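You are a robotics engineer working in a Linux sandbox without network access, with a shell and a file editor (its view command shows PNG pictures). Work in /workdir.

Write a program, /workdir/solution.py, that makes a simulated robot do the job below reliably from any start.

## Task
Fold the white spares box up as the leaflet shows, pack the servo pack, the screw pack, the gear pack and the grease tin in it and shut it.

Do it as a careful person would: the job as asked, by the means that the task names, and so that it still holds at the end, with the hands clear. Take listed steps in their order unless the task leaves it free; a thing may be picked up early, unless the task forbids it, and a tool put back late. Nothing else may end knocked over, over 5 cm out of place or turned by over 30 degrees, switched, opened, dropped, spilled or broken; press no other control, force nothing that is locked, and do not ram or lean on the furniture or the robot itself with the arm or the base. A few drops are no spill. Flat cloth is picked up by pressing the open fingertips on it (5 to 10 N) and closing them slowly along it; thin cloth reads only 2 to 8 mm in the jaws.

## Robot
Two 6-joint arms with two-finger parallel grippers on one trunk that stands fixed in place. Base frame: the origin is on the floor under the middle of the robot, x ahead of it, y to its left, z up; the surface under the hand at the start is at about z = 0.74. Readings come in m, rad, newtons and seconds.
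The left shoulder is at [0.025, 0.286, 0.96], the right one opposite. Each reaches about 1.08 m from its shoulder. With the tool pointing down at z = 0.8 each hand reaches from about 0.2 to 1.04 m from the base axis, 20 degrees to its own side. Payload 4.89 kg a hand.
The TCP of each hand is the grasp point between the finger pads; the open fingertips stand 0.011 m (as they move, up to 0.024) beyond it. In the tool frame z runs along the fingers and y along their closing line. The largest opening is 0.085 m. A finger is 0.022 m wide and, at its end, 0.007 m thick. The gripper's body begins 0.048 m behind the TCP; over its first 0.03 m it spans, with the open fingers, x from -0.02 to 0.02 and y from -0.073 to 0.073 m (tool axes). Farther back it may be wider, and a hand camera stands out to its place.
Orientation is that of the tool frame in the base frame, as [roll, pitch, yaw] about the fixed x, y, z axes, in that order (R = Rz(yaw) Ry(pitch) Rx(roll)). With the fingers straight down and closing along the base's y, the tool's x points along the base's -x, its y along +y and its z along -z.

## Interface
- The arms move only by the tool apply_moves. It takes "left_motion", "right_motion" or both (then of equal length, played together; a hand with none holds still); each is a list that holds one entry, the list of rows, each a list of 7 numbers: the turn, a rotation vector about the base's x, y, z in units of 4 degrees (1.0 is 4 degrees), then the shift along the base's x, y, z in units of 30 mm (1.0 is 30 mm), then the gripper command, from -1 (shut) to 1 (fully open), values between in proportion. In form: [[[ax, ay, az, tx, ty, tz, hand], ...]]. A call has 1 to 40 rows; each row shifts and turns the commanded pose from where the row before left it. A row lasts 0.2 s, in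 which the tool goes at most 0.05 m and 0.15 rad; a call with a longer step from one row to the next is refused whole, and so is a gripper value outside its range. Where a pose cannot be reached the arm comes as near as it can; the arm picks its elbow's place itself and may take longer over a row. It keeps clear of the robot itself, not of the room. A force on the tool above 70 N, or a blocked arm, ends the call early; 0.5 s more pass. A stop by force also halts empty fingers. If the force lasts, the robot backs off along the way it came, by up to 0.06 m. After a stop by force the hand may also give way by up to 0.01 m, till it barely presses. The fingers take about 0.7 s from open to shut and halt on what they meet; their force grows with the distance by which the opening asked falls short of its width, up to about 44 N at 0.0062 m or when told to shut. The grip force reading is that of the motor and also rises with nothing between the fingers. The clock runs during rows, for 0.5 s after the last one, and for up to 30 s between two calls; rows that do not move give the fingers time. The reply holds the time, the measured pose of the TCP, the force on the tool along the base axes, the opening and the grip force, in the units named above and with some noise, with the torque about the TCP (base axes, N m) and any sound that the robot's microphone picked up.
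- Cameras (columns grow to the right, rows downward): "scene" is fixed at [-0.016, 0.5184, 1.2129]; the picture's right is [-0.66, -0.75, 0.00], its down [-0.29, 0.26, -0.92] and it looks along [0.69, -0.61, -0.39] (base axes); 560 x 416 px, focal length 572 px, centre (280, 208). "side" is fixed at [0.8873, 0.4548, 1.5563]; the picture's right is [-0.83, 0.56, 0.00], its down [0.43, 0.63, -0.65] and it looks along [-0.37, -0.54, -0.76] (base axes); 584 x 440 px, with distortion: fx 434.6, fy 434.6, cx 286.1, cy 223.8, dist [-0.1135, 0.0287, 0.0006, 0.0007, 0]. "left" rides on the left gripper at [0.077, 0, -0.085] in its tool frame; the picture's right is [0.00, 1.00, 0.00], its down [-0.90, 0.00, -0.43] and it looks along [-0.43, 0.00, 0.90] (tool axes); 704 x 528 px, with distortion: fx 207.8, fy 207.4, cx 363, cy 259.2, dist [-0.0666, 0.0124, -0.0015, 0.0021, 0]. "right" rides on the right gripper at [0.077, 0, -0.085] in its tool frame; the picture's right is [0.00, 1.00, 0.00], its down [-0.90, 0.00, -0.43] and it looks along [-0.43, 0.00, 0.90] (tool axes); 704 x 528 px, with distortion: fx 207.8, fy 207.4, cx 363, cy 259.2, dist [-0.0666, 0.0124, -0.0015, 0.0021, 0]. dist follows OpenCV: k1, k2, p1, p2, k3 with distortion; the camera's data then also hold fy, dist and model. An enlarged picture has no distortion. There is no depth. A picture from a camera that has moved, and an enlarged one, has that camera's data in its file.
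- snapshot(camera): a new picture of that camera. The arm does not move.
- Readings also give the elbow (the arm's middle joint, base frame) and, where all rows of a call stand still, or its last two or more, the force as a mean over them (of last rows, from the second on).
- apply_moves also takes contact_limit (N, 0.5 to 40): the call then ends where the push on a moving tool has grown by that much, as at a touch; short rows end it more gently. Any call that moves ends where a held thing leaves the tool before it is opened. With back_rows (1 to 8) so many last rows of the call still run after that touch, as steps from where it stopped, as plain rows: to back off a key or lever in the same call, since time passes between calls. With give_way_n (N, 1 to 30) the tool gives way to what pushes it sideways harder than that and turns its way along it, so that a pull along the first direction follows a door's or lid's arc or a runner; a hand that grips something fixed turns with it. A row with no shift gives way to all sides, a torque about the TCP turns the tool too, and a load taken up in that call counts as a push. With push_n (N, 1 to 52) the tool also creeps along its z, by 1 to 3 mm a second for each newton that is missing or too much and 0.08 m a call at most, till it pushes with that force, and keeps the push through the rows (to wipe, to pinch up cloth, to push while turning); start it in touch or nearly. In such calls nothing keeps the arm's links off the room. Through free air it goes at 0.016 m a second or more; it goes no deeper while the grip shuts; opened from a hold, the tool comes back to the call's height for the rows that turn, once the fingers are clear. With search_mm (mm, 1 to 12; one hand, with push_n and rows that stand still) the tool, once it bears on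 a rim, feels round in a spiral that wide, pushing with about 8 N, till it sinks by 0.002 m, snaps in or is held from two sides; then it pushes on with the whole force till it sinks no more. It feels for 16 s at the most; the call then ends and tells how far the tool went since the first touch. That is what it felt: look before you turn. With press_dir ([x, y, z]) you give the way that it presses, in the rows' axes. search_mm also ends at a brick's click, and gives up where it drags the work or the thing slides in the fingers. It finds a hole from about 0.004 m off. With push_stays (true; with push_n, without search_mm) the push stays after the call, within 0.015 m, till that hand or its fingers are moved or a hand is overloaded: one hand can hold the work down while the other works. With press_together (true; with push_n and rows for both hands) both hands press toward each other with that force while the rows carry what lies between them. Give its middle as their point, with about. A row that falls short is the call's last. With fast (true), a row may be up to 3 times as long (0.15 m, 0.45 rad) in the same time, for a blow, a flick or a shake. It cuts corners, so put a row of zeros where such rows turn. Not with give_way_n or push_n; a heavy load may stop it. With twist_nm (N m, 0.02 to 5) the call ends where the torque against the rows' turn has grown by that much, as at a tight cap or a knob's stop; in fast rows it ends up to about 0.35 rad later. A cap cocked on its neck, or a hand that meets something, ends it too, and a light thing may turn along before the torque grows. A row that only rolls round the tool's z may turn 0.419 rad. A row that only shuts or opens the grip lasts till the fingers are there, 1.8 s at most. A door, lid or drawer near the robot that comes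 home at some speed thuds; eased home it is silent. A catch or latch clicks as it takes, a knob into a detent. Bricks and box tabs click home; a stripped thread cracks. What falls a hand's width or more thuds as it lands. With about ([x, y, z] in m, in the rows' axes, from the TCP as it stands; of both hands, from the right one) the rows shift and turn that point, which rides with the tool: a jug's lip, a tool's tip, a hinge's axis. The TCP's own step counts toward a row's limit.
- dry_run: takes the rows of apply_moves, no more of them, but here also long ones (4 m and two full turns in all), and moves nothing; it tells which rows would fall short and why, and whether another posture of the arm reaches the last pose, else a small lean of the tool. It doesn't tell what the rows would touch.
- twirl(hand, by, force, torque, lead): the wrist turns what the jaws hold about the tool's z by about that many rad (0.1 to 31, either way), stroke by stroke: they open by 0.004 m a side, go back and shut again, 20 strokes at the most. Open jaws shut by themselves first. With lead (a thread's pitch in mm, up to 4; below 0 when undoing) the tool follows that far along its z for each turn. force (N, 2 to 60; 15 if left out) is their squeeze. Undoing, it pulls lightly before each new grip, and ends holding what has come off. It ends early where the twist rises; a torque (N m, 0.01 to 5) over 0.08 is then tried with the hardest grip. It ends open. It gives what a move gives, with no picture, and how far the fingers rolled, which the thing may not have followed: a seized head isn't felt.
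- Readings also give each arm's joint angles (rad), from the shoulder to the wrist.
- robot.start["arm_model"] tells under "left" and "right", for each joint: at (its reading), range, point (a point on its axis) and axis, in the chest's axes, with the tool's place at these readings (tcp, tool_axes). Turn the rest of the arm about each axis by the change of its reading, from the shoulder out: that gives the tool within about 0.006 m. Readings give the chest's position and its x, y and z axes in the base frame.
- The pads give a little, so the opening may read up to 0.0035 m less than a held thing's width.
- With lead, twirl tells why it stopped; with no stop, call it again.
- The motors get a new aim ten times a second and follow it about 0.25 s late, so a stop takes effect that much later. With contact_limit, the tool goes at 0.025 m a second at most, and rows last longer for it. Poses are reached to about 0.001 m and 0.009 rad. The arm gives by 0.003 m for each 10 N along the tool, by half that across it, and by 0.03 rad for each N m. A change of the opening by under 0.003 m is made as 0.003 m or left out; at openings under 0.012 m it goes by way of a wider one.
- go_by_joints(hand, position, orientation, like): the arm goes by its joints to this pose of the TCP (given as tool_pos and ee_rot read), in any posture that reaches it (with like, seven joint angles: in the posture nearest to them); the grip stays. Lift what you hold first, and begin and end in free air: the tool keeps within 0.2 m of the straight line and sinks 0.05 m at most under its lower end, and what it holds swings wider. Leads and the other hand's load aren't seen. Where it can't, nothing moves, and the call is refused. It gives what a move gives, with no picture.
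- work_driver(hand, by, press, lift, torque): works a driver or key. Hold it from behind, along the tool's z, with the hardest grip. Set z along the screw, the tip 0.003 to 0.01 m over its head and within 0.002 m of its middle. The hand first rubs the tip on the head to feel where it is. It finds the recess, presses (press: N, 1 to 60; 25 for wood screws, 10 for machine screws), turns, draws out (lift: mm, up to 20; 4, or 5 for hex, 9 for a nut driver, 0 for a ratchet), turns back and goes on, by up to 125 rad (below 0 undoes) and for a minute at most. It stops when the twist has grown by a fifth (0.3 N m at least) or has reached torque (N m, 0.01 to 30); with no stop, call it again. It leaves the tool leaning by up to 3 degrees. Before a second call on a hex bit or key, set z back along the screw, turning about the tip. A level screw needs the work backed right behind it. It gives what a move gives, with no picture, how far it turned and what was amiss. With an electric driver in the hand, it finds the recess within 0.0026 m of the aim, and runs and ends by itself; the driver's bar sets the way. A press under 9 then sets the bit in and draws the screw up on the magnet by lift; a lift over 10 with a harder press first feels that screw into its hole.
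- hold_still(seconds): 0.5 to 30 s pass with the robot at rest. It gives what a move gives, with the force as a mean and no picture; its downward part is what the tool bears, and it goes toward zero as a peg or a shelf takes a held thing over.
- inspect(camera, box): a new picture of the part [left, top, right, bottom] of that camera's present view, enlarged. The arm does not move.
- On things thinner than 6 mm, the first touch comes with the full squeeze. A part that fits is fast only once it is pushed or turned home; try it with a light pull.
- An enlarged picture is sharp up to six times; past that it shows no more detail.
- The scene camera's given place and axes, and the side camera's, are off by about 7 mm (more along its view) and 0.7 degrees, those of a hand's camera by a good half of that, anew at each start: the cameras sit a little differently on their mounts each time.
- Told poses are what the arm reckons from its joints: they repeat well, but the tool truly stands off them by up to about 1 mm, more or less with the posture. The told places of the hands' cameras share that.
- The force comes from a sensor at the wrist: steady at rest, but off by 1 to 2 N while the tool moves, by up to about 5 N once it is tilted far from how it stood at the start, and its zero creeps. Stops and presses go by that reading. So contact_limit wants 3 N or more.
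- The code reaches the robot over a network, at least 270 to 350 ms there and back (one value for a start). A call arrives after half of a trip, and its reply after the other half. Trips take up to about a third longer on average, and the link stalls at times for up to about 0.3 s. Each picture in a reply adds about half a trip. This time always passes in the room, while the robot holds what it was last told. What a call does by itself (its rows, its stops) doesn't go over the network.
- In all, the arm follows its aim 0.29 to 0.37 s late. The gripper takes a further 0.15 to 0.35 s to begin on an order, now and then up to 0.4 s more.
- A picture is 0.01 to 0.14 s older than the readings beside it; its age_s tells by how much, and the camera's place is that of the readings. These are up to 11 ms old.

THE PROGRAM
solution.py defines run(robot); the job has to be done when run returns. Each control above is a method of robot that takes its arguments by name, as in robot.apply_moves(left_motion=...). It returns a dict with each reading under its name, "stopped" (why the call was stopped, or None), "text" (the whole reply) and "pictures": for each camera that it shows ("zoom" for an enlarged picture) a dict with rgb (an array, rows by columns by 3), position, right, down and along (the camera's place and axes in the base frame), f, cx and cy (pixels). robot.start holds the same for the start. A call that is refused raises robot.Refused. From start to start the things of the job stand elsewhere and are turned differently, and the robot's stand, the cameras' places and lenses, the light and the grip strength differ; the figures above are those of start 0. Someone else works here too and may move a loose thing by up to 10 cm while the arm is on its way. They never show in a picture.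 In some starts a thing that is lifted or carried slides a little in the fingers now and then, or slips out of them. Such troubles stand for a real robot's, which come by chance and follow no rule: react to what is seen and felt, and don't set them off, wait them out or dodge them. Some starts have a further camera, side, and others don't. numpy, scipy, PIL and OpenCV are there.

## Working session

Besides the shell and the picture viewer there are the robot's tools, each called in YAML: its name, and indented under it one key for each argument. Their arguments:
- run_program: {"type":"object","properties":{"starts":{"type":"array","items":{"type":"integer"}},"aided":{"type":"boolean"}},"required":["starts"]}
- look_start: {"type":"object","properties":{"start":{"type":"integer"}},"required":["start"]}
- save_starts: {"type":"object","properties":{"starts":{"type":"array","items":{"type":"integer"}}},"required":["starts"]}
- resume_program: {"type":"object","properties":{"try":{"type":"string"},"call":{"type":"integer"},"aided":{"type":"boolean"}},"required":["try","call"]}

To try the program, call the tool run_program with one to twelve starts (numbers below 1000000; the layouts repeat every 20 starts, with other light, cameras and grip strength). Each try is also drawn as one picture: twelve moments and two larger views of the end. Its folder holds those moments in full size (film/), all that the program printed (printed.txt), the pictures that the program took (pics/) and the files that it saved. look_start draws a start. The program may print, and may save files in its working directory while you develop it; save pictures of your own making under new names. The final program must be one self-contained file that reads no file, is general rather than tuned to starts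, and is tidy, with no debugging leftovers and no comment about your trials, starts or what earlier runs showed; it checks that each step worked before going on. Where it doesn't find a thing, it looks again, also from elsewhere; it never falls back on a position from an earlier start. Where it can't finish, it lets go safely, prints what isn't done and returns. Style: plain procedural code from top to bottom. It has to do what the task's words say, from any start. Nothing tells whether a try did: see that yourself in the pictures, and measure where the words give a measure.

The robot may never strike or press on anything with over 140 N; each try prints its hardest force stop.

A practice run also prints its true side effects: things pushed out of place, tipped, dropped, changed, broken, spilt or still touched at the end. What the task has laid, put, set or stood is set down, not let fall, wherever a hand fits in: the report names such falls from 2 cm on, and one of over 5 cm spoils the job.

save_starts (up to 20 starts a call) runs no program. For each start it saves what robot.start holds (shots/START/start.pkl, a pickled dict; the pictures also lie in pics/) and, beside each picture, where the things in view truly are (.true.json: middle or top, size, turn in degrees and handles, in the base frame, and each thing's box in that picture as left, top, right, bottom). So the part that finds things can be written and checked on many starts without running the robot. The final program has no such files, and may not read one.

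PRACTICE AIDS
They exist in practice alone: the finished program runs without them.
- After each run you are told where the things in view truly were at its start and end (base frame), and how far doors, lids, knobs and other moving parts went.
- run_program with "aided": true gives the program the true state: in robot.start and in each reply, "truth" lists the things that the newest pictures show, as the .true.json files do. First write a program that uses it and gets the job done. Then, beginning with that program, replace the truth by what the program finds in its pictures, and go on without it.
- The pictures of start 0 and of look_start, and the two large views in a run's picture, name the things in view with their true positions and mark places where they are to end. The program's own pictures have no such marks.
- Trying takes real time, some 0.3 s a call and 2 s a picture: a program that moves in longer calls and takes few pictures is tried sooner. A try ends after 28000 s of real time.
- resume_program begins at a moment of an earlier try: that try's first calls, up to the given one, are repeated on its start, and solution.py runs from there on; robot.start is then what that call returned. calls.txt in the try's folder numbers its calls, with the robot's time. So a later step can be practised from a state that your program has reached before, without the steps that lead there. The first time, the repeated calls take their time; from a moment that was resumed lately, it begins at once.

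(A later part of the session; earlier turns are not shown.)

run_program:
  starts: [0,2,3,5,6,11,12,17]
  aided: true

```text
start 0: the program ran to its end; ended at 738 s after 288 calls; force stops 0; side effects: none; picture: runs/041_start0/film.png
truly, at the start (base frame, m): white spares box middle [0.602, -0.045, 0.741], turned -77.0 degrees; servo pack middle [0.571, 0.236, 0.75], turned 169.0 degrees; white spares box inside top [0.604, -0.045, 0.743], turned -77.0 degrees; screw pack middle [0.513, -0.335, 0.748], turned -43.0 degrees; gear pack middle [0.662, 0.191, 0.748], turned -58.0 degrees; grease tin middle [0.788, -0.201, 0.748], turned -176.0 degrees; ring bearing middle [0.55, -0.485, 0.745], turned -90.0 degrees; turntable middle [0.67, -0.515, 0.766], turned -90.0 degrees; white spares box right front ear middle [0.542, -0.17, 0.741], turned to -0.0 degrees (shut 90.0, open 0.0); white spares box right side middle [0.627, -0.149, 0.741], turned to -0.0 degrees (shut 90.0, open 0.0); base motor middle [0.54, -0.57, 0.755], turned -90.0 degrees; white spares box left side middle [0.577, 0.059, 0.741], turned to -0.0 degrees (shut 90.0, open 0.0); white spares box left front ear middle [0.492, 0.039, 0.741], turned to -0.0 degrees (shut 90.0, open 0.0); white spares box left back ear middle [0.661, 0.079, 0.741], turned to 0.0 degrees (shut 90.0, open 0.0); white spares box right back ear middle [0.711, -0.129, 0.741], turned to 0.0 degrees (shut 90.0, open 0.0); large servo middle [0.725, -0.605, 0.76], turned -90.0 degrees
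truly, at the end (base frame, m): white spares box middle [0.527, 0.054, 0.741], turned -91.0 degrees; servo pack middle [0.506, 0.085, 0.753], turned 91.0 degrees; white spares box inside top [0.529, 0.054, 0.743], turned -91.0 degrees; screw pack middle [0.55, 0.083, 0.751], turned -91.0 degrees; gear pack middle [0.505, 0.021, 0.751], turned -90.0 degrees; grease tin middle [0.547, 0.021, 0.751], turned -176.0 degrees; white spares box right back ear middle [0.585, 0.0, 0.767], turned to 89.5 degrees (shut 90.0, open 0.0); white spares box left back ear middle [0.586, 0.106, 0.767], turned to 89.6 degrees (shut 90.0, open 0.0); white spares box right lid wing middle [0.531, -0.024, 0.773], turned to 88.5 degrees (shut 90.0, open 0.0); white spares box left lid wing middle [0.533, 0.131, 0.773], turned to 88.7 degrees (shut 90.0, open 0.0); white spares box left side middle [0.528, 0.136, 0.767], turned to 89.5 degrees (shut 90.0, open 0.0); white spares box right side middle [0.526, -0.028, 0.767], turned to 89.5 degrees (shut 90.0, open 0.0); white spares box lid middle [0.534, 0.054, 0.791], turned to 93.6 degrees (shut 90.0, open 0.0); white spares box back wall middle [0.59, 0.053, 0.767], turned to 87.6 degrees (shut 90.0, open 0.0); white spares box left front ear middle [0.469, 0.107, 0.767], turned to 89.6 degrees (shut 90.0, open 0.0); white spares box right front ear middle [0.468, 0.002, 0.767], turned to 89.6 degrees (shut 90.0, open 0.0)
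truly, parts that move: white spares box right front ear turns from 90 (shut) to 0 (open) degrees: -0 at the start, -42.3 to 152.4 on the way, 89.6 at the end; white spares box right side turns from 90 (shut) to 0 (open) degrees: -0 at the start, -0 to 151.9 on the way, 89.5 at the end; white spares box left side turns from 90 (shut) to 0 (open) degrees: -0 at the start, -0 to 149.9 on the way, 89.5 at the end; white spares box left front ear turns from 90 (shut) to 0 (open) degrees: -0 at the start, -34.3 to 152.5 on the way, 89.6 at the end; white spares box left back ear turns from 90 (shut) to 0 (open) degrees: 0 at the start, -34.7 to 151.5 on the way, 89.6 at the end; white spares box right back ear turns from 90 (shut) to 0 (open) degrees: 0 at the start, -42.7 to 153.3 on the way, 89.5 at the end; white spares box front wall turns from 90 (shut) to 0 (open) degrees: -0 at the start, -0.6 to 90.4 on the way, 89.5 at the end; white spares box wall top turns from 90 (shut) to 0 (open) degrees: -0 at the start, -0.6 to 81.8 on the way, 79.6 at the end
DONE t 737.0

start 2: the program ran to its end; ended at 725 s after 274 calls; force stops 0; side effects: none; picture: runs/041_start2/film.png
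truly, at the start (base frame, m): white spares box middle [0.547, 0.099, 0.741], turned -55.0 degrees; servo pack middle [0.691, 0.345, 0.75], turned 39.0 degrees; white spares box inside top [0.549, 0.1, 0.743], turned -55.0 degrees; screw pack middle [0.48, -0.17, 0.748], turned 67.0 degrees; gear pack middle [0.419, 0.258, 0.748], turned -31.0 degrees; grease tin middle [0.656, -0.195, 0.748], turned 96.0 degrees; white spares box left lid wing middle [0.633, 0.277, 0.741], turned to 0.0 degrees (shut 90.0, open 0.0); white spares box left back ear middle [0.557, 0.237, 0.741], turned to 0.0 degrees (shut 90.0, open 0.0); white spares box lid flap middle [0.749, 0.242, 0.741], turned to 0.0 degrees (shut 90.0, open 0.0); white spares box lid middle [0.686, 0.197, 0.741], turned to -0.0 degrees (shut 90.0, open 0.0); white spares box back wall middle [0.619, 0.15, 0.741], turned to -0.0 degrees (shut 90.0, open 0.0); white spares box left side middle [0.486, 0.187, 0.741], turned to -0.0 degrees (shut 90.0, open 0.0); turntable middle [0.62, -0.415, 0.766], turned -90.0 degrees; ring bearing middle [0.5, -0.385, 0.745], turned -90.0 degrees; white spares box right front ear middle [0.538, -0.038, 0.741], turned to -0.0 degrees (shut 90.0, open 0.0); box leaflet middle [0.9, 0.148, 0.883], turned -85.0 degrees
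truly, at the end (base frame, m): white spares box middle [0.516, 0.048, 0.741], turned -92.0 degrees; servo pack middle [0.493, 0.08, 0.753], turned 89.0 degrees; white spares box inside top [0.518, 0.048, 0.743], turned -92.0 degrees; screw pack middle [0.542, 0.078, 0.751], turned 88.0 degrees; gear pack middle [0.492, 0.014, 0.751], turned -92.0 degrees; grease tin middle [0.537, 0.015, 0.751], turned 94.0 degrees; white spares box right back ear middle [0.573, -0.007, 0.767], turned to 89.6 degrees (shut 90.0, open 0.0); white spares box left back ear middle [0.576, 0.099, 0.767], turned to 89.5 degrees (shut 90.0, open 0.0); white spares box left lid wing middle [0.523, 0.125, 0.772], turned to 88.8 degrees (shut 90.0, open 0.0); white spares box right lid wing middle [0.519, -0.029, 0.772], turned to 89.0 degrees (shut 90.0, open 0.0); white spares box left side middle [0.518, 0.13, 0.767], turned to 89.6 degrees (shut 90.0, open 0.0); white spares box right side middle [0.514, -0.034, 0.767], turned to 89.7 degrees (shut 90.0, open 0.0); white spares box back wall middle [0.579, 0.046, 0.767], turned to 87.6 degrees (shut 90.0, open 0.0); white spares box lid middle [0.523, 0.048, 0.79], turned to 94.5 degrees (shut 90.0, open 0.0); white spares box left front ear middle [0.459, 0.102, 0.767], turned to 89.6 degrees (shut 90.0, open 0.0); white spares box right front ear middle [0.456, -0.003, 0.767], turned to 89.6 degrees (shut 90.0, open 0.0)
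truly, parts that move: white spares box left lid wing turns from 90 (shut) to 0 (open) degrees: 0 at the start, 0 to 119.6 on the way, 88.8 at the end; white spares box left back ear turns from 90 (shut) to 0 (open) degrees: 0 at the start, -42.9 to 151.8 on the way, 89.5 at the end; white spares box lid flap turns from 90 (shut) to 0 (open) degrees: 0 at the start, 0 to 103.1 on the way, 85.2 at the end; white spares box lid turns from 90 (shut) to 0 (open) degrees: -0 at the start, -0.1 to 94.6 on the way, 94.5 at the end; white spares box back wall turns from 90 (shut) to 0 (open) degrees: -0 at the start, -1.3 to 90.5 on the way, 87.6 at the end; white spares box left side turns from 90 (shut) to 0 (open) degrees: -0 at the start, -0 to 151.9 on the way, 89.6 at the end; white spares box right front ear turns from 90 (shut) to 0 (open) degrees: -0 at the start, -44.9 to 150.5 on the way, 89.6 at the end; white spares box right back ear turns from 90 (shut) to 0 (open) degrees: 0 at the start, -45.3 to 152.7 on the way, 89.6 at the end
DONE t 724.2

start 3: the program ran to its end; ended at 712 s after 275 calls; force stops 0; side effects: none; picture: runs/041_start3/film.png
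truly, at the start (base frame, m): white spares box middle [0.588, -0.056, 0.741], turned -117.0 degrees; servo pack middle [0.754, 0.147, 0.75], turned -164.0 degrees; white spares box inside top [0.59, -0.057, 0.743], turned -117.0 degrees; screw pack middle [0.535, -0.331, 0.748], turned 112.0 degrees; gear pack middle [0.563, 0.272, 0.748], turned 88.0 degrees; grease tin middle [0.564, -0.264, 0.748], turned 177.0 degrees; ring bearing middle [0.55, -0.485, 0.745], turned -90.0 degrees; white spares box right lid wing middle [0.698, -0.219, 0.741], turned to 0.0 degrees (shut 90.0, open 0.0); turntable middle [0.67, -0.515, 0.766], turned -90.0 degrees; white spares box right back ear middle [0.617, -0.191, 0.741], turned to 0.0 degrees (shut 90.0, open 0.0); white spares box left front ear middle [0.558, 0.079, 0.741], turned to -0.0 degrees (shut 90.0, open 0.0); white spares box left side middle [0.636, 0.04, 0.741], turned to -0.0 degrees (shut 90.0, open 0.0); white spares box right side middle [0.54, -0.152, 0.741], turned to -0.0 degrees (shut 90.0, open 0.0); base motor middle [0.54, -0.57, 0.755], turned -90.0 degrees; white spares box left back ear middle [0.714, 0.0, 0.741], turned to 0.0 degrees (shut 90.0, open 0.0); white spares box front wall middle [0.51, -0.016, 0.741], turned to -0.0 degrees (shut 90.0, open 0.0)
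truly, at the end (base frame, m): white spares box middle [0.516, 0.052, 0.741], turned -98.0 degrees; servo pack middle [0.503, 0.092, 0.753], turned -89.0 degrees; white spares box inside top [0.518, 0.052, 0.743], turned -98.0 degrees; screw pack middle [0.547, 0.088, 0.751], turned 91.0 degrees; gear pack middle [0.502, 0.022, 0.751], turned 89.0 degrees; grease tin middle [0.545, 0.022, 0.751], turned 176.0 degrees; white spares box right back ear middle [0.567, -0.009, 0.767], turned to 89.6 degrees (shut 90.0, open 0.0); white spares box left lid wing middle [0.532, 0.128, 0.772], turned to 88.1 degrees (shut 90.0, open 0.0); white spares box left back ear middle [0.582, 0.096, 0.767], turned to 89.5 degrees (shut 90.0, open 0.0); white spares box left side middle [0.528, 0.133, 0.767], turned to 89.6 degrees (shut 90.0, open 0.0); white spares box right lid wing middle [0.51, -0.025, 0.772], turned to 88.8 degrees (shut 90.0, open 0.0); white spares box right side middle [0.505, -0.029, 0.767], turned to 89.6 degrees (shut 90.0, open 0.0); white spares box back wall middle [0.579, 0.043, 0.767], turned to 87.6 degrees (shut 90.0, open 0.0); white spares box lid middle [0.523, 0.051, 0.79], turned to 94.5 degrees (shut 90.0, open 0.0); white spares box left front ear middle [0.466, 0.112, 0.767], turned to 89.6 degrees (shut 90.0, open 0.0); white spares box wall top middle [0.459, 0.06, 0.793], turned to 80.2 degrees (shut 90.0, open 0.0)
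truly, parts that move: white spares box right lid wing turns from 90 (shut) to 0 (open) degrees: 0 at the start, 0 to 120.3 on the way, 88.8 at the end; white spares box right back ear turns from 90 (shut) to 0 (open) degrees: 0 at the start, -40.1 to 150.7 on the way, 89.6 at the end; white spares box left front ear turns from 90 (shut) to 0 (open) degrees: -0 at the start, -37.3 to 151.9 on the way, 89.6 at the end; white spares box left side turns from 90 (shut) to 0 (open) degrees: -0 at the start, -0 to 150.6 on the way, 89.6 at the end; white spares box right side turns from 90 (shut) to 0 (open) degrees: -0 at the start, -0 to 151.2 on the way, 89.6 at the end; white spares box left back ear turns from 90 (shut) to 0 (open) degrees: 0 at the start, -37.8 to 152.9 on the way, 89.5 at the end; white spares box front wall turns from 90 (shut) to 0 (open) degrees: -0 at the start, -0.9 to 90.4 on the way, 89.5 at the end; white spares box back wall turns from 90 (shut) to 0 (open) degrees: -0 at the start, -0.7 to 90.5 on the way, 87.6 at the end
DONE t 710.9

start 5: the program ran to its end; ended at 317 s after 113 calls; force stops 0; side effects: none; picture: runs/041_start5/film.png
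truly, at the start (base frame, m): white spares box middle [0.66, 0.072, 0.741], turned -72.0 degrees; servo pack middle [0.683, 0.345, 0.75], turned 20.0 degrees; white spares box inside top [0.662, 0.072, 0.743], turned -72.0 degrees; screw pack middle [0.572, -0.14, 0.748], turned -67.0 degrees; gear pack middle [0.51, 0.227, 0.748], turned 13.0 degrees; grease tin middle [0.744, -0.197, 0.748], turned -71.0 degrees; white spares box right front ear middle [0.611, -0.058, 0.741], turned to -0.0 degrees (shut 90.0, open 0.0); white spares box right side middle [0.694, -0.03, 0.741], turned to -0.0 degrees (shut 90.0, open 0.0); white spares box left side middle [0.626, 0.173, 0.741], turned to -0.0 degrees (shut 90.0, open 0.0); white spares box left back ear middle [0.709, 0.2, 0.741], turned to 0.0 degrees (shut 90.0, open 0.0); white spares box right back ear middle [0.776, -0.003, 0.741], turned to 0.0 degrees (shut 90.0, open 0.0); white spares box left front ear middle [0.543, 0.146, 0.741], turned to -0.0 degrees (shut 90.0, open 0.0); white spares box front wall middle [0.577, 0.044, 0.741], turned to -0.0 degrees (shut 90.0, open 0.0); white spares box wall top middle [0.55, 0.035, 0.741], turned to -0.0 degrees (shut 90.0, open 0.0); white spares box inner wall middle [0.523, 0.026, 0.741], turned to -0.0 degrees (shut 90.0, open 0.0); white spares box left lid wing middle [0.793, 0.217, 0.741], turned to 0.0 degrees (shut 90.0, open 0.0)
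truly, at the end (base frame, m): white spares box middle [0.546, 0.044, 0.741], turned -87.0 degrees; servo pack middle [0.683, 0.345, 0.75], turned 20.0 degrees; white spares box inside top [0.548, 0.044, 0.743], turned -87.0 degrees; screw pack middle [0.591, -0.149, 0.748], turned -90.0 degrees; gear pack middle [0.51, 0.227, 0.748], turned 13.0 degrees; grease tin middle [0.744, -0.197, 0.748], turned -71.0 degrees; white spares box left back ear middle [0.627, 0.139, 0.767], turned to -20.6 degrees (shut 90.0, open 0.0); white spares box right back ear middle [0.61, -0.011, 0.771], turned to 83.6 degrees (shut 90.0, open 0.0); white spares box right side middle [0.55, -0.042, 0.767], turned to 81.6 degrees (shut 90.0, open 0.0); white spares box left side middle [0.542, 0.125, 0.767], turned to 90.2 degrees (shut 90.0, open 0.0); white spares box left lid wing middle [0.714, 0.147, 0.742], turned to 0.1 degrees (shut 90.0, open 0.0); white spares box right lid wing middle [0.723, -0.044, 0.742], turned to 0.0 degrees (shut 90.0, open 0.0); white spares box back wall middle [0.633, 0.048, 0.742], turned to 0.0 degrees (shut 90.0, open 0.0); white spares box right front ear middle [0.493, -0.015, 0.771], turned to 93.9 degrees (shut 90.0, open 0.0); white spares box lid middle [0.715, 0.051, 0.742], turned to -0.0 degrees (shut 90.0, open 0.0); white spares box left front ear middle [0.456, 0.131, 0.767], turned to -20.3 degrees (shut 90.0, open 0.0)
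truly, parts that move: white spares box right front ear turns from 90 (shut) to 0 (open) degrees: -0 at the start, -41.9 to 162.5 on the way, 93.9 at the end; white spares box right side turns from 90 (shut) to 0 (open) degrees: -0 at the start, -0 to 151.8 on the way, 81.6 at the end; white spares box left side turns from 90 (shut) to 0 (open) degrees: -0 at the start, -0 to 151.5 on the way, 90.2 at the end; white spares box left back ear turns from 90 (shut) to 0 (open) degrees: 0 at the start, -41.2 to 0 on the way, -20.6 at the end; white spares box right back ear turns from 90 (shut) to 0 (open) degrees: 0 at the start, -42.3 to 153.7 on the way, 83.6 at the end; white spares box left front ear turns from 90 (shut) to 0 (open) degrees: -0 at the start, -40.8 to -0 on the way, -20.3 at the end; white spares box front wall turns from 90 (shut) to 0 (open) degrees: -0 at the start, -0 to 0.1 on the way, 0 at the end; white spares box wall top turns from 90 (shut) to 0 (open) degrees: -0 at the start, -0 to -0 on the way, -0 at the end
Not done: an ear does not stay in.

start 6: the program ran to its end; ended at 639 s after 250 calls; force stops 0; side effects: wb servo on the floor; wb screws on the floor; picture: runs/041_start6/film.png
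truly, at the start (base frame, m): white spares box middle [0.518, 0.015, 0.741], turned -84.0 degrees; servo pack middle [0.478, 0.298, 0.75], turned -94.0 degrees; white spares box inside top [0.52, 0.016, 0.743], turned -84.0 degrees; screw pack middle [0.461, -0.191, 0.748], turned -69.0 degrees; gear pack middle [0.756, 0.278, 0.748], turned 91.0 degrees; grease tin middle [0.619, -0.185, 0.748], turned -33.0 degrees; white spares box right lid wing middle [0.7, -0.061, 0.741], turned to 0.0 degrees (shut 90.0, open 0.0); white spares box right back ear middle [0.616, -0.081, 0.741], turned to 0.0 degrees (shut 90.0, open 0.0); white spares box right side middle [0.53, -0.091, 0.741], turned to -0.0 degrees (shut 90.0, open 0.0); box leaflet middle [0.914, -0.01, 0.883], turned -91.0 degrees; white spares box lid middle [0.686, 0.034, 0.741], turned to -0.0 degrees (shut 90.0, open 0.0); white spares box back wall middle [0.605, 0.025, 0.741], turned to -0.0 degrees (shut 90.0, open 0.0); white spares box lid flap middle [0.763, 0.043, 0.741], turned to 0.0 degrees (shut 90.0, open 0.0); white spares box left side middle [0.506, 0.122, 0.741], turned to -0.0 degrees (shut 90.0, open 0.0); white spares box left back ear middle [0.593, 0.131, 0.741], turned to 0.0 degrees (shut 90.0, open 0.0); white spares box right front ear middle [0.443, -0.101, 0.741], turned to -0.0 degrees (shut 90.0, open 0.0)
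truly, at the end (base frame, m): white spares box middle [0.355, -0.027, 0.073], turned -46.0 degrees; servo pack middle [0.328, -0.007, 0.01], turned -126.0 degrees; white spares box inside top [0.354, -0.029, 0.072], turned -46.0 degrees; screw pack middle [0.318, -0.064, 0.015], turned -167.0 degrees; gear pack middle [0.499, 0.023, 0.748], turned 90.0 degrees; grease tin middle [0.54, 0.023, 0.748], turned -33.0 degrees; box leaflet middle [0.914, -0.01, 0.883], turned -91.0 degrees; ring bearing middle [0.5, -0.435, 0.745], turned -90.0 degrees; turntable middle [0.62, -0.465, 0.766], turned -90.0 degrees
truly, parts that move: white spares box right lid wing turns from 90 (shut) to 0 (open) degrees: 0 at the start, 0 to 121 on the way, 90.4 at the end; white spares box right back ear turns from 90 (shut) to 0 (open) degrees: 0 at the start, -44.3 to 151.9 on the way, 83.8 at the end; white spares box right side turns from 90 (shut) to 0 (open) degrees: -0 at the start, -0 to 152.3 on the way, 89 at the end; white spares box lid turns from 90 (shut) to 0 (open) degrees: -0 at the start, -0.1 to 0.2 on the way, 0.1 at the end; white spares box back wall turns from 90 (shut) to 0 (open) degrees: -0 at the start, -0.7 to 51 on the way, 32.2 at the end; white spares box lid flap turns from 90 (shut) to 0 (open) degrees: 0 at the start, 0 to 53.6 on the way, 46.9 at the end; white spares box left side turns from 90 (shut) to 0 (open) degrees: -0 at the start, -0 to 153.8 on the way, 89.4 at the end; white spares box left back ear turns from 90 (shut) to 0 (open) degrees: 0 at the start, -49.8 to 153.4 on the way, 84.5 at the end
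Not done: the box is not seen where it should be.

start 11: the program ran to its end; ended at 741 s after 273 calls; force stops 0; side effects: wb servo on the floor; wb screws on the floor; picture: runs/041_start11/film.png
truly, at the start (base frame, m): white spares box middle [0.584, -0.014, 0.741], turned 121.0 degrees; servo pack middle [0.561, 0.268, 0.75], turned -46.0 degrees; white spares box inside top [0.583, -0.015, 0.743], turned 121.0 degrees; screw pack middle [0.747, -0.224, 0.748], turned -37.0 degrees; gear pack middle [0.786, 0.215, 0.748], turned -106.0 degrees; grease tin middle [0.641, -0.219, 0.748], turned -144.0 degrees; white spares box left lid wing middle [0.486, -0.185, 0.741], turned to 0.0 degrees (shut 90.0, open 0.0); white spares box right front ear middle [0.604, 0.123, 0.741], turned to -0.0 degrees (shut 90.0, open 0.0); white spares box left back ear middle [0.565, -0.15, 0.741], turned to 0.0 degrees (shut 90.0, open 0.0); white spares box lid middle [0.439, -0.102, 0.741], turned to -0.0 degrees (shut 90.0, open 0.0); white spares box right side middle [0.529, 0.078, 0.741], turned to -0.0 degrees (shut 90.0, open 0.0); white spares box back wall middle [0.509, -0.059, 0.741], turned to -0.0 degrees (shut 90.0, open 0.0); white spares box left side middle [0.639, -0.106, 0.741], turned to -0.0 degrees (shut 90.0, open 0.0); white spares box lid flap middle [0.373, -0.142, 0.741], turned to -0.0 degrees (shut 90.0, open 0.0); white spares box inner wall middle [0.708, 0.061, 0.741], turned to -0.0 degrees (shut 90.0, open 0.0); white spares box wall top middle [0.683, 0.046, 0.741], turned to -0.0 degrees (shut 90.0, open 0.0)
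truly, at the end (base frame, m): white spares box middle [0.244, -0.131, 0.239], turned -37.0 degrees; servo pack middle [0.298, 0.038, 0.01], turned -82.0 degrees; white spares box inside top [0.244, -0.132, 0.237], turned -37.0 degrees; screw pack middle [0.254, -0.049, 0.008], turned -97.0 degrees; gear pack middle [0.503, 0.016, 0.748], turned -90.0 degrees; grease tin middle [0.546, 0.019, 0.748], turned -148.0 degrees; box leaflet middle [0.962, -0.025, 0.883], turned -92.0 degrees
truly, parts that move: white spares box left lid wing turns from 90 (shut) to 0 (open) degrees: 0 at the start, 0 to 117.7 on the way, 88.8 at the end; white spares box right front ear turns from 90 (shut) to 0 (open) degrees: -0 at the start, -39.5 to 152 on the way, 89.6 at the end; white spares box left back ear turns from 90 (shut) to 0 (open) degrees: 0 at the start, -40.7 to 152.1 on the way, 84.5 at the end; white spares box lid turns from 90 (shut) to 0 (open) degrees: -0 at the start, -0.1 to 0.1 on the way, -0 at the end; white spares box right side turns from 90 (shut) to 0 (open) degrees: -0 at the start, -0 to 151.2 on the way, 89.2 at the end; white spares box back wall turns from 90 (shut) to 0 (open) degrees: -0 at the start, -1.7 to 51.7 on the way, 33.5 at the end; white spares box left side turns from 90 (shut) to 0 (open) degrees: -0 at the start, -0 to 151.4 on the way, 89.3 at the end; white spares box lid flap turns from 90 (shut) to 0 (open) degrees: -0 at the start, -0 to 53.1 on the way, 47 at the end
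Not done: the box is not seen where it should be.

start 12: the program ran to its end; ended at 738 s after 290 calls; force stops 0; side effects: none; picture: runs/041_start12/film.png
truly, at the start (base frame, m): white spares box middle [0.565, -0.032, 0.741], turned -62.0 degrees; servo pack middle [0.353, 0.095, 0.75], turned 30.0 degrees; white spares box inside top [0.567, -0.031, 0.743], turned -62.0 degrees; screw pack middle [0.938, -0.072, 0.748], turned 132.0 degrees; gear pack middle [0.604, 0.177, 0.748], turned -83.0 degrees; grease tin middle [0.677, -0.278, 0.748], turned 51.0 degrees; white spares box right front ear middle [0.537, -0.167, 0.741], turned to -0.0 degrees (shut 90.0, open 0.0); white spares box right side middle [0.615, -0.127, 0.741], turned to -0.0 degrees (shut 90.0, open 0.0); white spares box front wall middle [0.488, -0.072, 0.741], turned to -0.0 degrees (shut 90.0, open 0.0); white spares box wall top middle [0.462, -0.086, 0.741], turned to -0.0 degrees (shut 90.0, open 0.0); white spares box inner wall middle [0.437, -0.099, 0.741], turned to -0.0 degrees (shut 90.0, open 0.0); white spares box right back ear middle [0.692, -0.086, 0.741], turned to 0.0 degrees (shut 90.0, open 0.0); box leaflet middle [0.858, 0.23, 0.883], turned -46.0 degrees; white spares box left lid wing middle [0.673, 0.133, 0.741], turned to 0.0 degrees (shut 90.0, open 0.0); white spares box left back ear middle [0.593, 0.103, 0.741], turned to 0.0 degrees (shut 90.0, open 0.0); white spares box back wall middle [0.643, 0.009, 0.741], turned to -0.0 degrees (shut 90.0, open 0.0)
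truly, at the end (base frame, m): white spares box middle [0.287, 0.077, 0.741], turned -98.0 degrees; servo pack middle [0.272, 0.109, 0.753], turned 82.0 degrees; white spares box inside top [0.288, 0.077, 0.743], turned -98.0 degrees; screw pack middle [0.551, 0.075, 0.748], turned 91.0 degrees; gear pack middle [0.507, 0.011, 0.748], turned -89.0 degrees; grease tin middle [0.552, 0.014, 0.748], turned 53.0 degrees; white spares box lid flap middle [0.491, 0.047, 0.846], turned to 46.7 degrees (shut 90.0, open 0.0); white spares box left lid wing middle [0.443, 0.132, 0.814], turned to 89.5 degrees (shut 90.0, open 0.0); white spares box right lid wing middle [0.421, -0.021, 0.814], turned to 89.6 degrees (shut 90.0, open 0.0); box leaflet middle [0.858, 0.23, 0.883], turned -46.0 degrees; white spares box lid middle [0.439, 0.054, 0.797], turned to -0.3 degrees (shut 90.0, open 0.0); white spares box left back ear middle [0.355, 0.121, 0.767], turned to 84.2 degrees (shut 90.0, open 0.0); white spares box back wall middle [0.369, 0.065, 0.755], turned to 31.1 degrees (shut 90.0, open 0.0); white spares box right back ear middle [0.339, 0.015, 0.767], turned to 83.7 degrees (shut 90.0, open 0.0); white spares box left side middle [0.299, 0.158, 0.767], turned to 89.3 degrees (shut 90.0, open 0.0); white spares box right side middle [0.275, -0.004, 0.767], turned to 89.1 degrees (shut 90.0, open 0.0)
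truly, parts that move: white spares box right front ear turns from 90 (shut) to 0 (open) degrees: -0 at the start, -38.4 to 152 on the way, 89.6 at the end; white spares box right side turns from 90 (shut) to 0 (open) degrees: -0 at the start, -0 to 150.9 on the way, 89.1 at the end; white spares box front wall turns from 90 (shut) to 0 (open) degrees: -0 at the start, -0.4 to 90 on the way, 89.4 at the end; white spares box wall top turns from 90 (shut) to 0 (open) degrees: -0 at the start, -0 to 88.8 on the way, 86.6 at the end; white spares box inner wall turns from 90 (shut) to 0 (open) degrees: -0 at the start, -0 to 108.6 on the way, 92.6 at the end; white spares box right back ear turns from 90 (shut) to 0 (open) degrees: 0 at the start, -38.8 to 151.1 on the way, 83.7 at the end; white spares box left lid wing turns from 90 (shut) to 0 (open) degrees: 0 at the start, 0 to 118 on the way, 89.5 at the end; white spares box left back ear turns from 90 (shut) to 0 (open) degrees: 0 at the start, -46.4 to 152.3 on the way, 84.2 at the end
Not done: the box is not seen where it should be.

start 17: the program ran to its end; ended at 818 s after 324 calls; force stops 0; side effects: none; picture: runs/041_start17/film.png
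truly, at the start (base frame, m): white spares box middle [0.547, 0.05, 0.741], turned 108.0 degrees; servo pack middle [0.505, 0.248, 0.75], turned 60.0 degrees; white spares box inside top [0.545, 0.049, 0.743], turned 108.0 degrees; screw pack middle [0.651, -0.144, 0.748], turned -128.0 degrees; gear pack middle [0.578, 0.292, 0.748], turned 38.0 degrees; grease tin middle [0.576, -0.151, 0.748], turned -173.0 degrees; white spares box left back ear middle [0.498, -0.079, 0.741], turned to 0.0 degrees (shut 90.0, open 0.0); white spares box left side middle [0.581, -0.052, 0.741], turned to -0.0 degrees (shut 90.0, open 0.0); white spares box left lid wing middle [0.414, -0.096, 0.741], turned to 0.0 degrees (shut 90.0, open 0.0); white spares box right front ear middle [0.596, 0.179, 0.741], turned to -0.0 degrees (shut 90.0, open 0.0); white spares box left front ear middle [0.664, -0.024, 0.741], turned to -0.0 degrees (shut 90.0, open 0.0); white spares box back wall middle [0.464, 0.022, 0.741], turned to -0.0 degrees (shut 90.0, open 0.0); white spares box lid middle [0.386, -0.004, 0.741], turned to -0.0 degrees (shut 90.0, open 0.0); white spares box right side middle [0.513, 0.151, 0.741], turned to -0.0 degrees (shut 90.0, open 0.0); white spares box front wall middle [0.63, 0.077, 0.741], turned to -0.0 degrees (shut 90.0, open 0.0); white spares box inner wall middle [0.684, 0.095, 0.741], turned to -0.0 degrees (shut 90.0, open 0.0)
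truly, at the end (base frame, m): white spares box middle [0.528, 0.054, 0.741], turned -91.0 degrees; servo pack middle [0.507, 0.086, 0.753], turned 90.0 degrees; white spares box inside top [0.53, 0.054, 0.743], turned -91.0 degrees; screw pack middle [0.554, 0.085, 0.751], turned -91.0 degrees; grease tin middle [0.551, 0.019, 0.751], turned -175.0 degrees; white spares box right back ear middle [0.586, 0.0, 0.767], turned to 89.6 degrees (shut 90.0, open 0.0); white spares box left back ear middle [0.587, 0.106, 0.767], turned to 89.6 degrees (shut 90.0, open 0.0); white spares box left lid wing middle [0.534, 0.131, 0.771], turned to 88.6 degrees (shut 90.0, open 0.0); white spares box right lid wing middle [0.532, -0.024, 0.771], turned to 88.6 degrees (shut 90.0, open 0.0); white spares box left side middle [0.529, 0.135, 0.767], turned to 89.7 degrees (shut 90.0, open 0.0); white spares box right side middle [0.527, -0.028, 0.767], turned to 89.7 degrees (shut 90.0, open 0.0); white spares box back wall middle [0.591, 0.053, 0.767], turned to 87.7 degrees (shut 90.0, open 0.0); white spares box lid middle [0.535, 0.054, 0.79], turned to 95.0 degrees (shut 90.0, open 0.0); white spares box left front ear middle [0.471, 0.107, 0.767], turned to 89.6 degrees (shut 90.0, open 0.0); white spares box right front ear middle [0.469, 0.002, 0.767], turned to 89.6 degrees (shut 90.0, open 0.0); white spares box wall top middle [0.47, 0.054, 0.793], turned to 82.9 degrees (shut 90.0, open 0.0)
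truly, parts that move: white spares box left back ear turns from 90 (shut) to 0 (open) degrees: 0 at the start, -44 to 152.6 on the way, 89.6 at the end; white spares box left side turns from 90 (shut) to 0 (open) degrees: -0 at the start, -0 to 152.2 on the way, 89.7 at the end; white spares box left lid wing turns from 90 (shut) to 0 (open) degrees: 0 at the start, 0 to 119.3 on the way, 88.6 at the end; white spares box right front ear turns from 90 (shut) to 0 (open) degrees: -0 at the start, -41.9 to 150.1 on the way, 89.6 at the end; white spares box left front ear turns from 90 (shut) to 0 (open) degrees: -0 at the start, -43.6 to 153.1 on the way, 89.6 at the end; white spares box back wall turns from 90 (shut) to 0 (open) degrees: -0 at the start, -0.5 to 90.5 on the way, 87.7 at the end; white spares box lid turns from 90 (shut) to 0 (open) degrees: -0 at the start, -0.1 to 95 on the way, 95 at the end; white spares box right side turns from 90 (shut) to 0 (open) degrees: -0 at the start, -0 to 151.8 on the way, 89.7 at the end
DONE t 817.2
```

```bash
cd /workdir; for k in 6 11 12; do echo "--- $k"; sed -n '/== stage 7/,$p' runs/041_start$k/log.txt | cut -c1-200; done; echo --- 5; sed -n '/== stage 3/,$p' runs/041_start5/log.txt | cut -c1-200
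```

```text
--- 6
== stage 7 call 180 t 484.8
#189 look [518.1  55.8 -89. ] 0.74  err [0.  0.3 0. ] fw=91(90) wt=83(84) iw=97(95) bw=33(33) flap=48(47) ls=92(89) llw=93(90) lfe=90(90) lbe=89(85) rs=92(89) rlw=95(90) rfe=90(90) rbe=88(84)
== stage 8 call 189 t 515.0
#192  thing servo pack [479. 299.  86.] 0.81 err [-1. -1.  0.] ('left', 90, 0) 22
  gripped 52.0
  carried servo pack [ 496.6   84.5 -269. ] True
#200  thing servo pack [497.6  85.5  90. ] 0.50 err [-0.6  0.5  1. ]
#203  thing screw pack [ 462. -191.  110.] 0.76 err [-1.  0.  1.] ('right', 90, 0) 22
  gripped 46.0
  carried screw pack [ 541.6   86.3 -269. ] True
#211  thing screw pack [539.6  88.3  92. ] 0.41 err [ 0.4 -1.3 -1. ]
#214  thing gear pack [757. 279.  92.] 0.87 err [-1. -1. -1.] ('left', 90, 0) 22
  gripped 32.8
#220  thing gear pack [762. 212.  90.] 0.87 err [0. 0. 0.] ('left', 90, 0) 22
#222  thing gear pack [762. 213.  88.] 0.85 err [ 0. -1.  2.] ('left', 90, 0) 22
  gripped 42.0
  >> #227 heard: thud, thud, thud
  carried gear pack [ 497.7   22.5 -269. ] True
#230  thing gear pack [497.7  23.5  92. ] 0.84 err [ 1.3 -0.5 -2. ]
#233  thing grease tin [ 621. -185.    0.] 0.90 err [ -2.   0. -33.] ('right', 90, 0) 22
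  gripped 38.4
  carried grease tin [ 541.7   23.3 -269. ] True
#241  thing grease tin [540.7  23.3   0. ] 0.85 err [ -0.7  -0.3 -33. ]
== stage 9 call 241 t 623.7
#244 look [529.5  34.2 -93.9] 0.04  err [  36.9 -124.6   48.4] fw=91(90) wt=83(84) iw=97(95) bw=38(32) flap=52(47) ls=92(89) llw=93(93) lfe=90(90) lbe=89(84) rs=92(89) rlw=95(90) rfe=90(90) rbe=88(84)
#244 look [680.3   5.1 -98.6] 0.05 searched  fw=91 wt=83 iw=97 bw=66 flap=84 ls=92 llw=78 lfe=90 lbe=89 rs=73 rlw=106 rfe=90 rbe=88
#247 look [ 663.2   -1.7 -103.9] 0.06  err [ 100.3 -293.7   57.9] fw=91 wt=83 iw=97 bw=63 flap=85 ls=92 llw=78 lfe=90 lbe=89 rs=90 rlw=122 rfe=90 rbe=44
#247 look [ 836.5 -103.2 -130.5] 0.07 searched  fw=128 wt=84 iw=98 bw=40 flap=424 ls=-33 llw=78 lfe=16 lbe=89 rs=105 rlw=127 rfe=90 rbe=44
Not done: the box is not seen where it should be.
#248 failed box [ 256.4 -415.5   84.5] tilt 157 
--- 11
== stage 7 call 212 t 592.4
#221 look [522.8  50.9 -89.8] 0.77  err [-0.3  2.  -0.2] fw=91(90) wt=91(77) iw=97(102) bw=33(34) flap=49(47) ls=92(89) llw=93(89) lfe=90(90) lbe=87(84) rs=92(89) rlw=94(89) rfe=90(90) rbe=87(84)
== stage 8 call 221 t 623.5
#224  thing servo pack [ 561. -230.   92.] 0.83 err [ 1.  0. -2.] ('right', 90, 0) 22
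  gripped 52.5
  carried servo pack [ 501.7   79.8 -269.8] True
#232  thing servo pack [506.7  78.8  88. ] 0.42 err [-4.7  0.2  1. ]
#234  thing screw pack [ 746. -224.  144.] 0.74 err [ 1.  0. -1.] ('right', 90, 0) 22
  gripped 45.9
  carried screw pack [ 546.7   80.9 -269.8] True
#242  thing screw pack [546.7  80.9  94. ] 0.37 err [ 0.3  0.1 -4. ]
#245  thing gear pack [785. 214.  74.] 0.86 err [1. 1. 0.] ('left', 90, 0) 22
  gripped 41.9
  >> #249 heard: thud, thud
  carried gear pack [ 501.9   15.8 -269.8] True
#253  thing gear pack [500.9  15.8  92. ] 0.85 err [ 2.1  0.2 -2. ]
#256  thing grease tin [ 642. -219.    0.] 0.90 err [-1.  0. 36.] ('right', 90, 0) 22
  gripped 38.3
  carried grease tin [ 545.9   17.9 -269.8] True
#264  thing grease tin [544.9  18.9   0. ] 0.87 err [ 1.1  0.1 32. ]
== stage 9 call 264 t 726.4
#267 look [552.5  81.9 -89.9] 0.04  err [  89.2 -121.5   53.4] fw=80(90) wt=91(77) iw=97(102) bw=39(34) flap=64(47) ls=92(89) llw=93(89) lfe=90(90) lbe=87(84) rs=113(89) rlw=94(89) rfe=90(90) rbe=87(8
#267 look [476.4 242.6 -31.6] 0.01 searched  fw=80 wt=91 iw=97 bw=38 flap=66 ls=92 llw=93 lfe=90 lbe=87 rs=113 rlw=55 rfe=90 rbe=87
#270 look [467.6 253.8 -33.1] 0.03  err [  22.4 -444.4   -3.9] fw=80 wt=91 iw=97 bw=27 flap=28 ls=92 llw=93 lfe=90 lbe=87 rs=113 rlw=35 rfe=90 rbe=87
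#270 look [498.6 416.8 -46.3] 0.08 searched  fw=81 wt=91 iw=97 bw=89 flap=28 ls=92 llw=93 lfe=90 lbe=87 rs=94 rlw=-5 rfe=45 rbe=87
Not done: the box is not seen where it should be.
#271 failed box [ 220.5 -563.2    9.3] tilt 144 
--- 12
== stage 7 call 210 t 552.0
#219 look [528.1  44.8 -89.3] 0.65  err [ 0.6 -0.2  0.1] fw=89(89) wt=83(87) iw=97(93) bw=35(34) flap=52(47) ls=93(89) llw=95(90) lfe=90(90) lbe=93(85) rs=92(89) rlw=95(90) rfe=90(90) rbe=90(84)
== stage 8 call 219 t 583.2
#222  thing servo pack [401. 200.   2.] 0.55 err [ 1. -1. -2.] ('left', 90, 0) 22
  gripped 52.4
  carried servo pack [ 506.8   73.6 -269.3] True
#230  thing servo pack [509.8  74.6  88. ] 0.49 err [-1.8 -0.6  3. ]
#233  thing screw pack [938. -73. 132.] 0.78 err [0. 1. 0.] ('right', 90, 20) 22
  gripped 45.9
  carried screw pack [890. -70.  90.] True
#241  thing screw pack [889. -69.  88.] 0.76 err [1. 0. 2.]
#243  thing screw pack [890. -69.  90.] 0.74 err [0. 0. 0.] ('right', 90, 0) 22
  gripped 45.9
  carried screw pack [ 551.8   75.1 -269.3] True
#251  thing screw pack None 0.00 
#258  thing gear pack [590. 230.  90.] 0.79 err [0. 0. 0.] ('left', 90, 0) 22
  gripped 42.2
  carried gear pack [ 507.5   11.6 -269.3] True
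#266  thing gear pack None 0.00 
#273  thing grease tin [ 677. -278.    0.] 0.92 err [ 0.  0. 51.] ('right', 90, 0) 22
  gripped 38.8
  carried grease tin [ 551.5   12.1 -269.3] True
#281  thing grease tin [551.5  15.1   0. ] 0.85 err [ 0.5 -1.1 53. ]
== stage 9 call 281 t 723.5
#284 look [542.7  11.3 -98.2] 0.05  err [ -27.1 -221.9    0.7] fw=46(89) wt=70(87) iw=84(93) bw=34(31) flap=57(47) ls=164(89) llw=95(90) lfe=90(90) lbe=93(84) rs=92(89) rlw=95(90) rfe=90(90) rbe=90(84
#284 look [ 353.8  -54.5 -166.3] 0.01 searched  fw=30 wt=70 iw=84 bw=-128 flap=57 ls=137 llw=96 lfe=90 lbe=93 rs=92 rlw=95 rfe=90 rbe=90
#287 look [ 357.6    3.5 -165.9] 0.10  err [ 50.7 -88.4  67.5] fw=46 wt=66 iw=84 bw=-120(31) flap=57(47) ls=248(89) llw=116(90) lfe=87 lbe=93(84) rs=92(89) rlw=95(90) rfe=90 rbe=90(84)
#287 look [ 323.5  -21.9 -184. ] 0.07 searched  fw=59 wt=7 iw=83 bw=-120 flap=57 ls=256 llw=116 lfe=126 lbe=40 rs=98 rlw=95 rfe=90 rbe=90
Not done: the box is not seen where it should be.
#288 failed box [ 43.3 -95.9  85.7] tilt 0 bw=31 flap=47 lbe=84 llw=90 ls=89 rbe=84 rlw=90 rs=89
--- 5
== stage 3 call 67 t 158.0
#74 look [546.6  41.2 -87.4] 0.78  err [-1.6 -0.1  0. ] ls=93(90) rs=94(90)
== stage 4 call 74 t 194.4
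bear [-1.8 -3.1 27.2]
#88 look [546.7  41.5 -87.4] 0.82  err [-1.5 -0.1  0. ] ls=93(90) rs=87(84) rfe=-1(83) rbe=89(84)
bear [-0.7 -3.  23.4]
#99 look [546.8  41.6 -87.4] 0.78  err [-1.6 -0.4  0.2] ls=93(90) rs=86(83) rfe=-1(89) rbe=88(84)
bear [-0.6 -2.9 24.1]
#110 look [546.5  42.  -87.4] 0.77  err [-1.7 -0.2  0.1] ls=93(90) rs=85(82) rfe=-1(94) rbe=88(84)
Not done: an ear does not stay in.
#111 failed box [-1.6 -0.2  0.1] tilt 0 lbe=-21 lfe=-20 ls=90 rbe=84 rfe=94 rs=82
```

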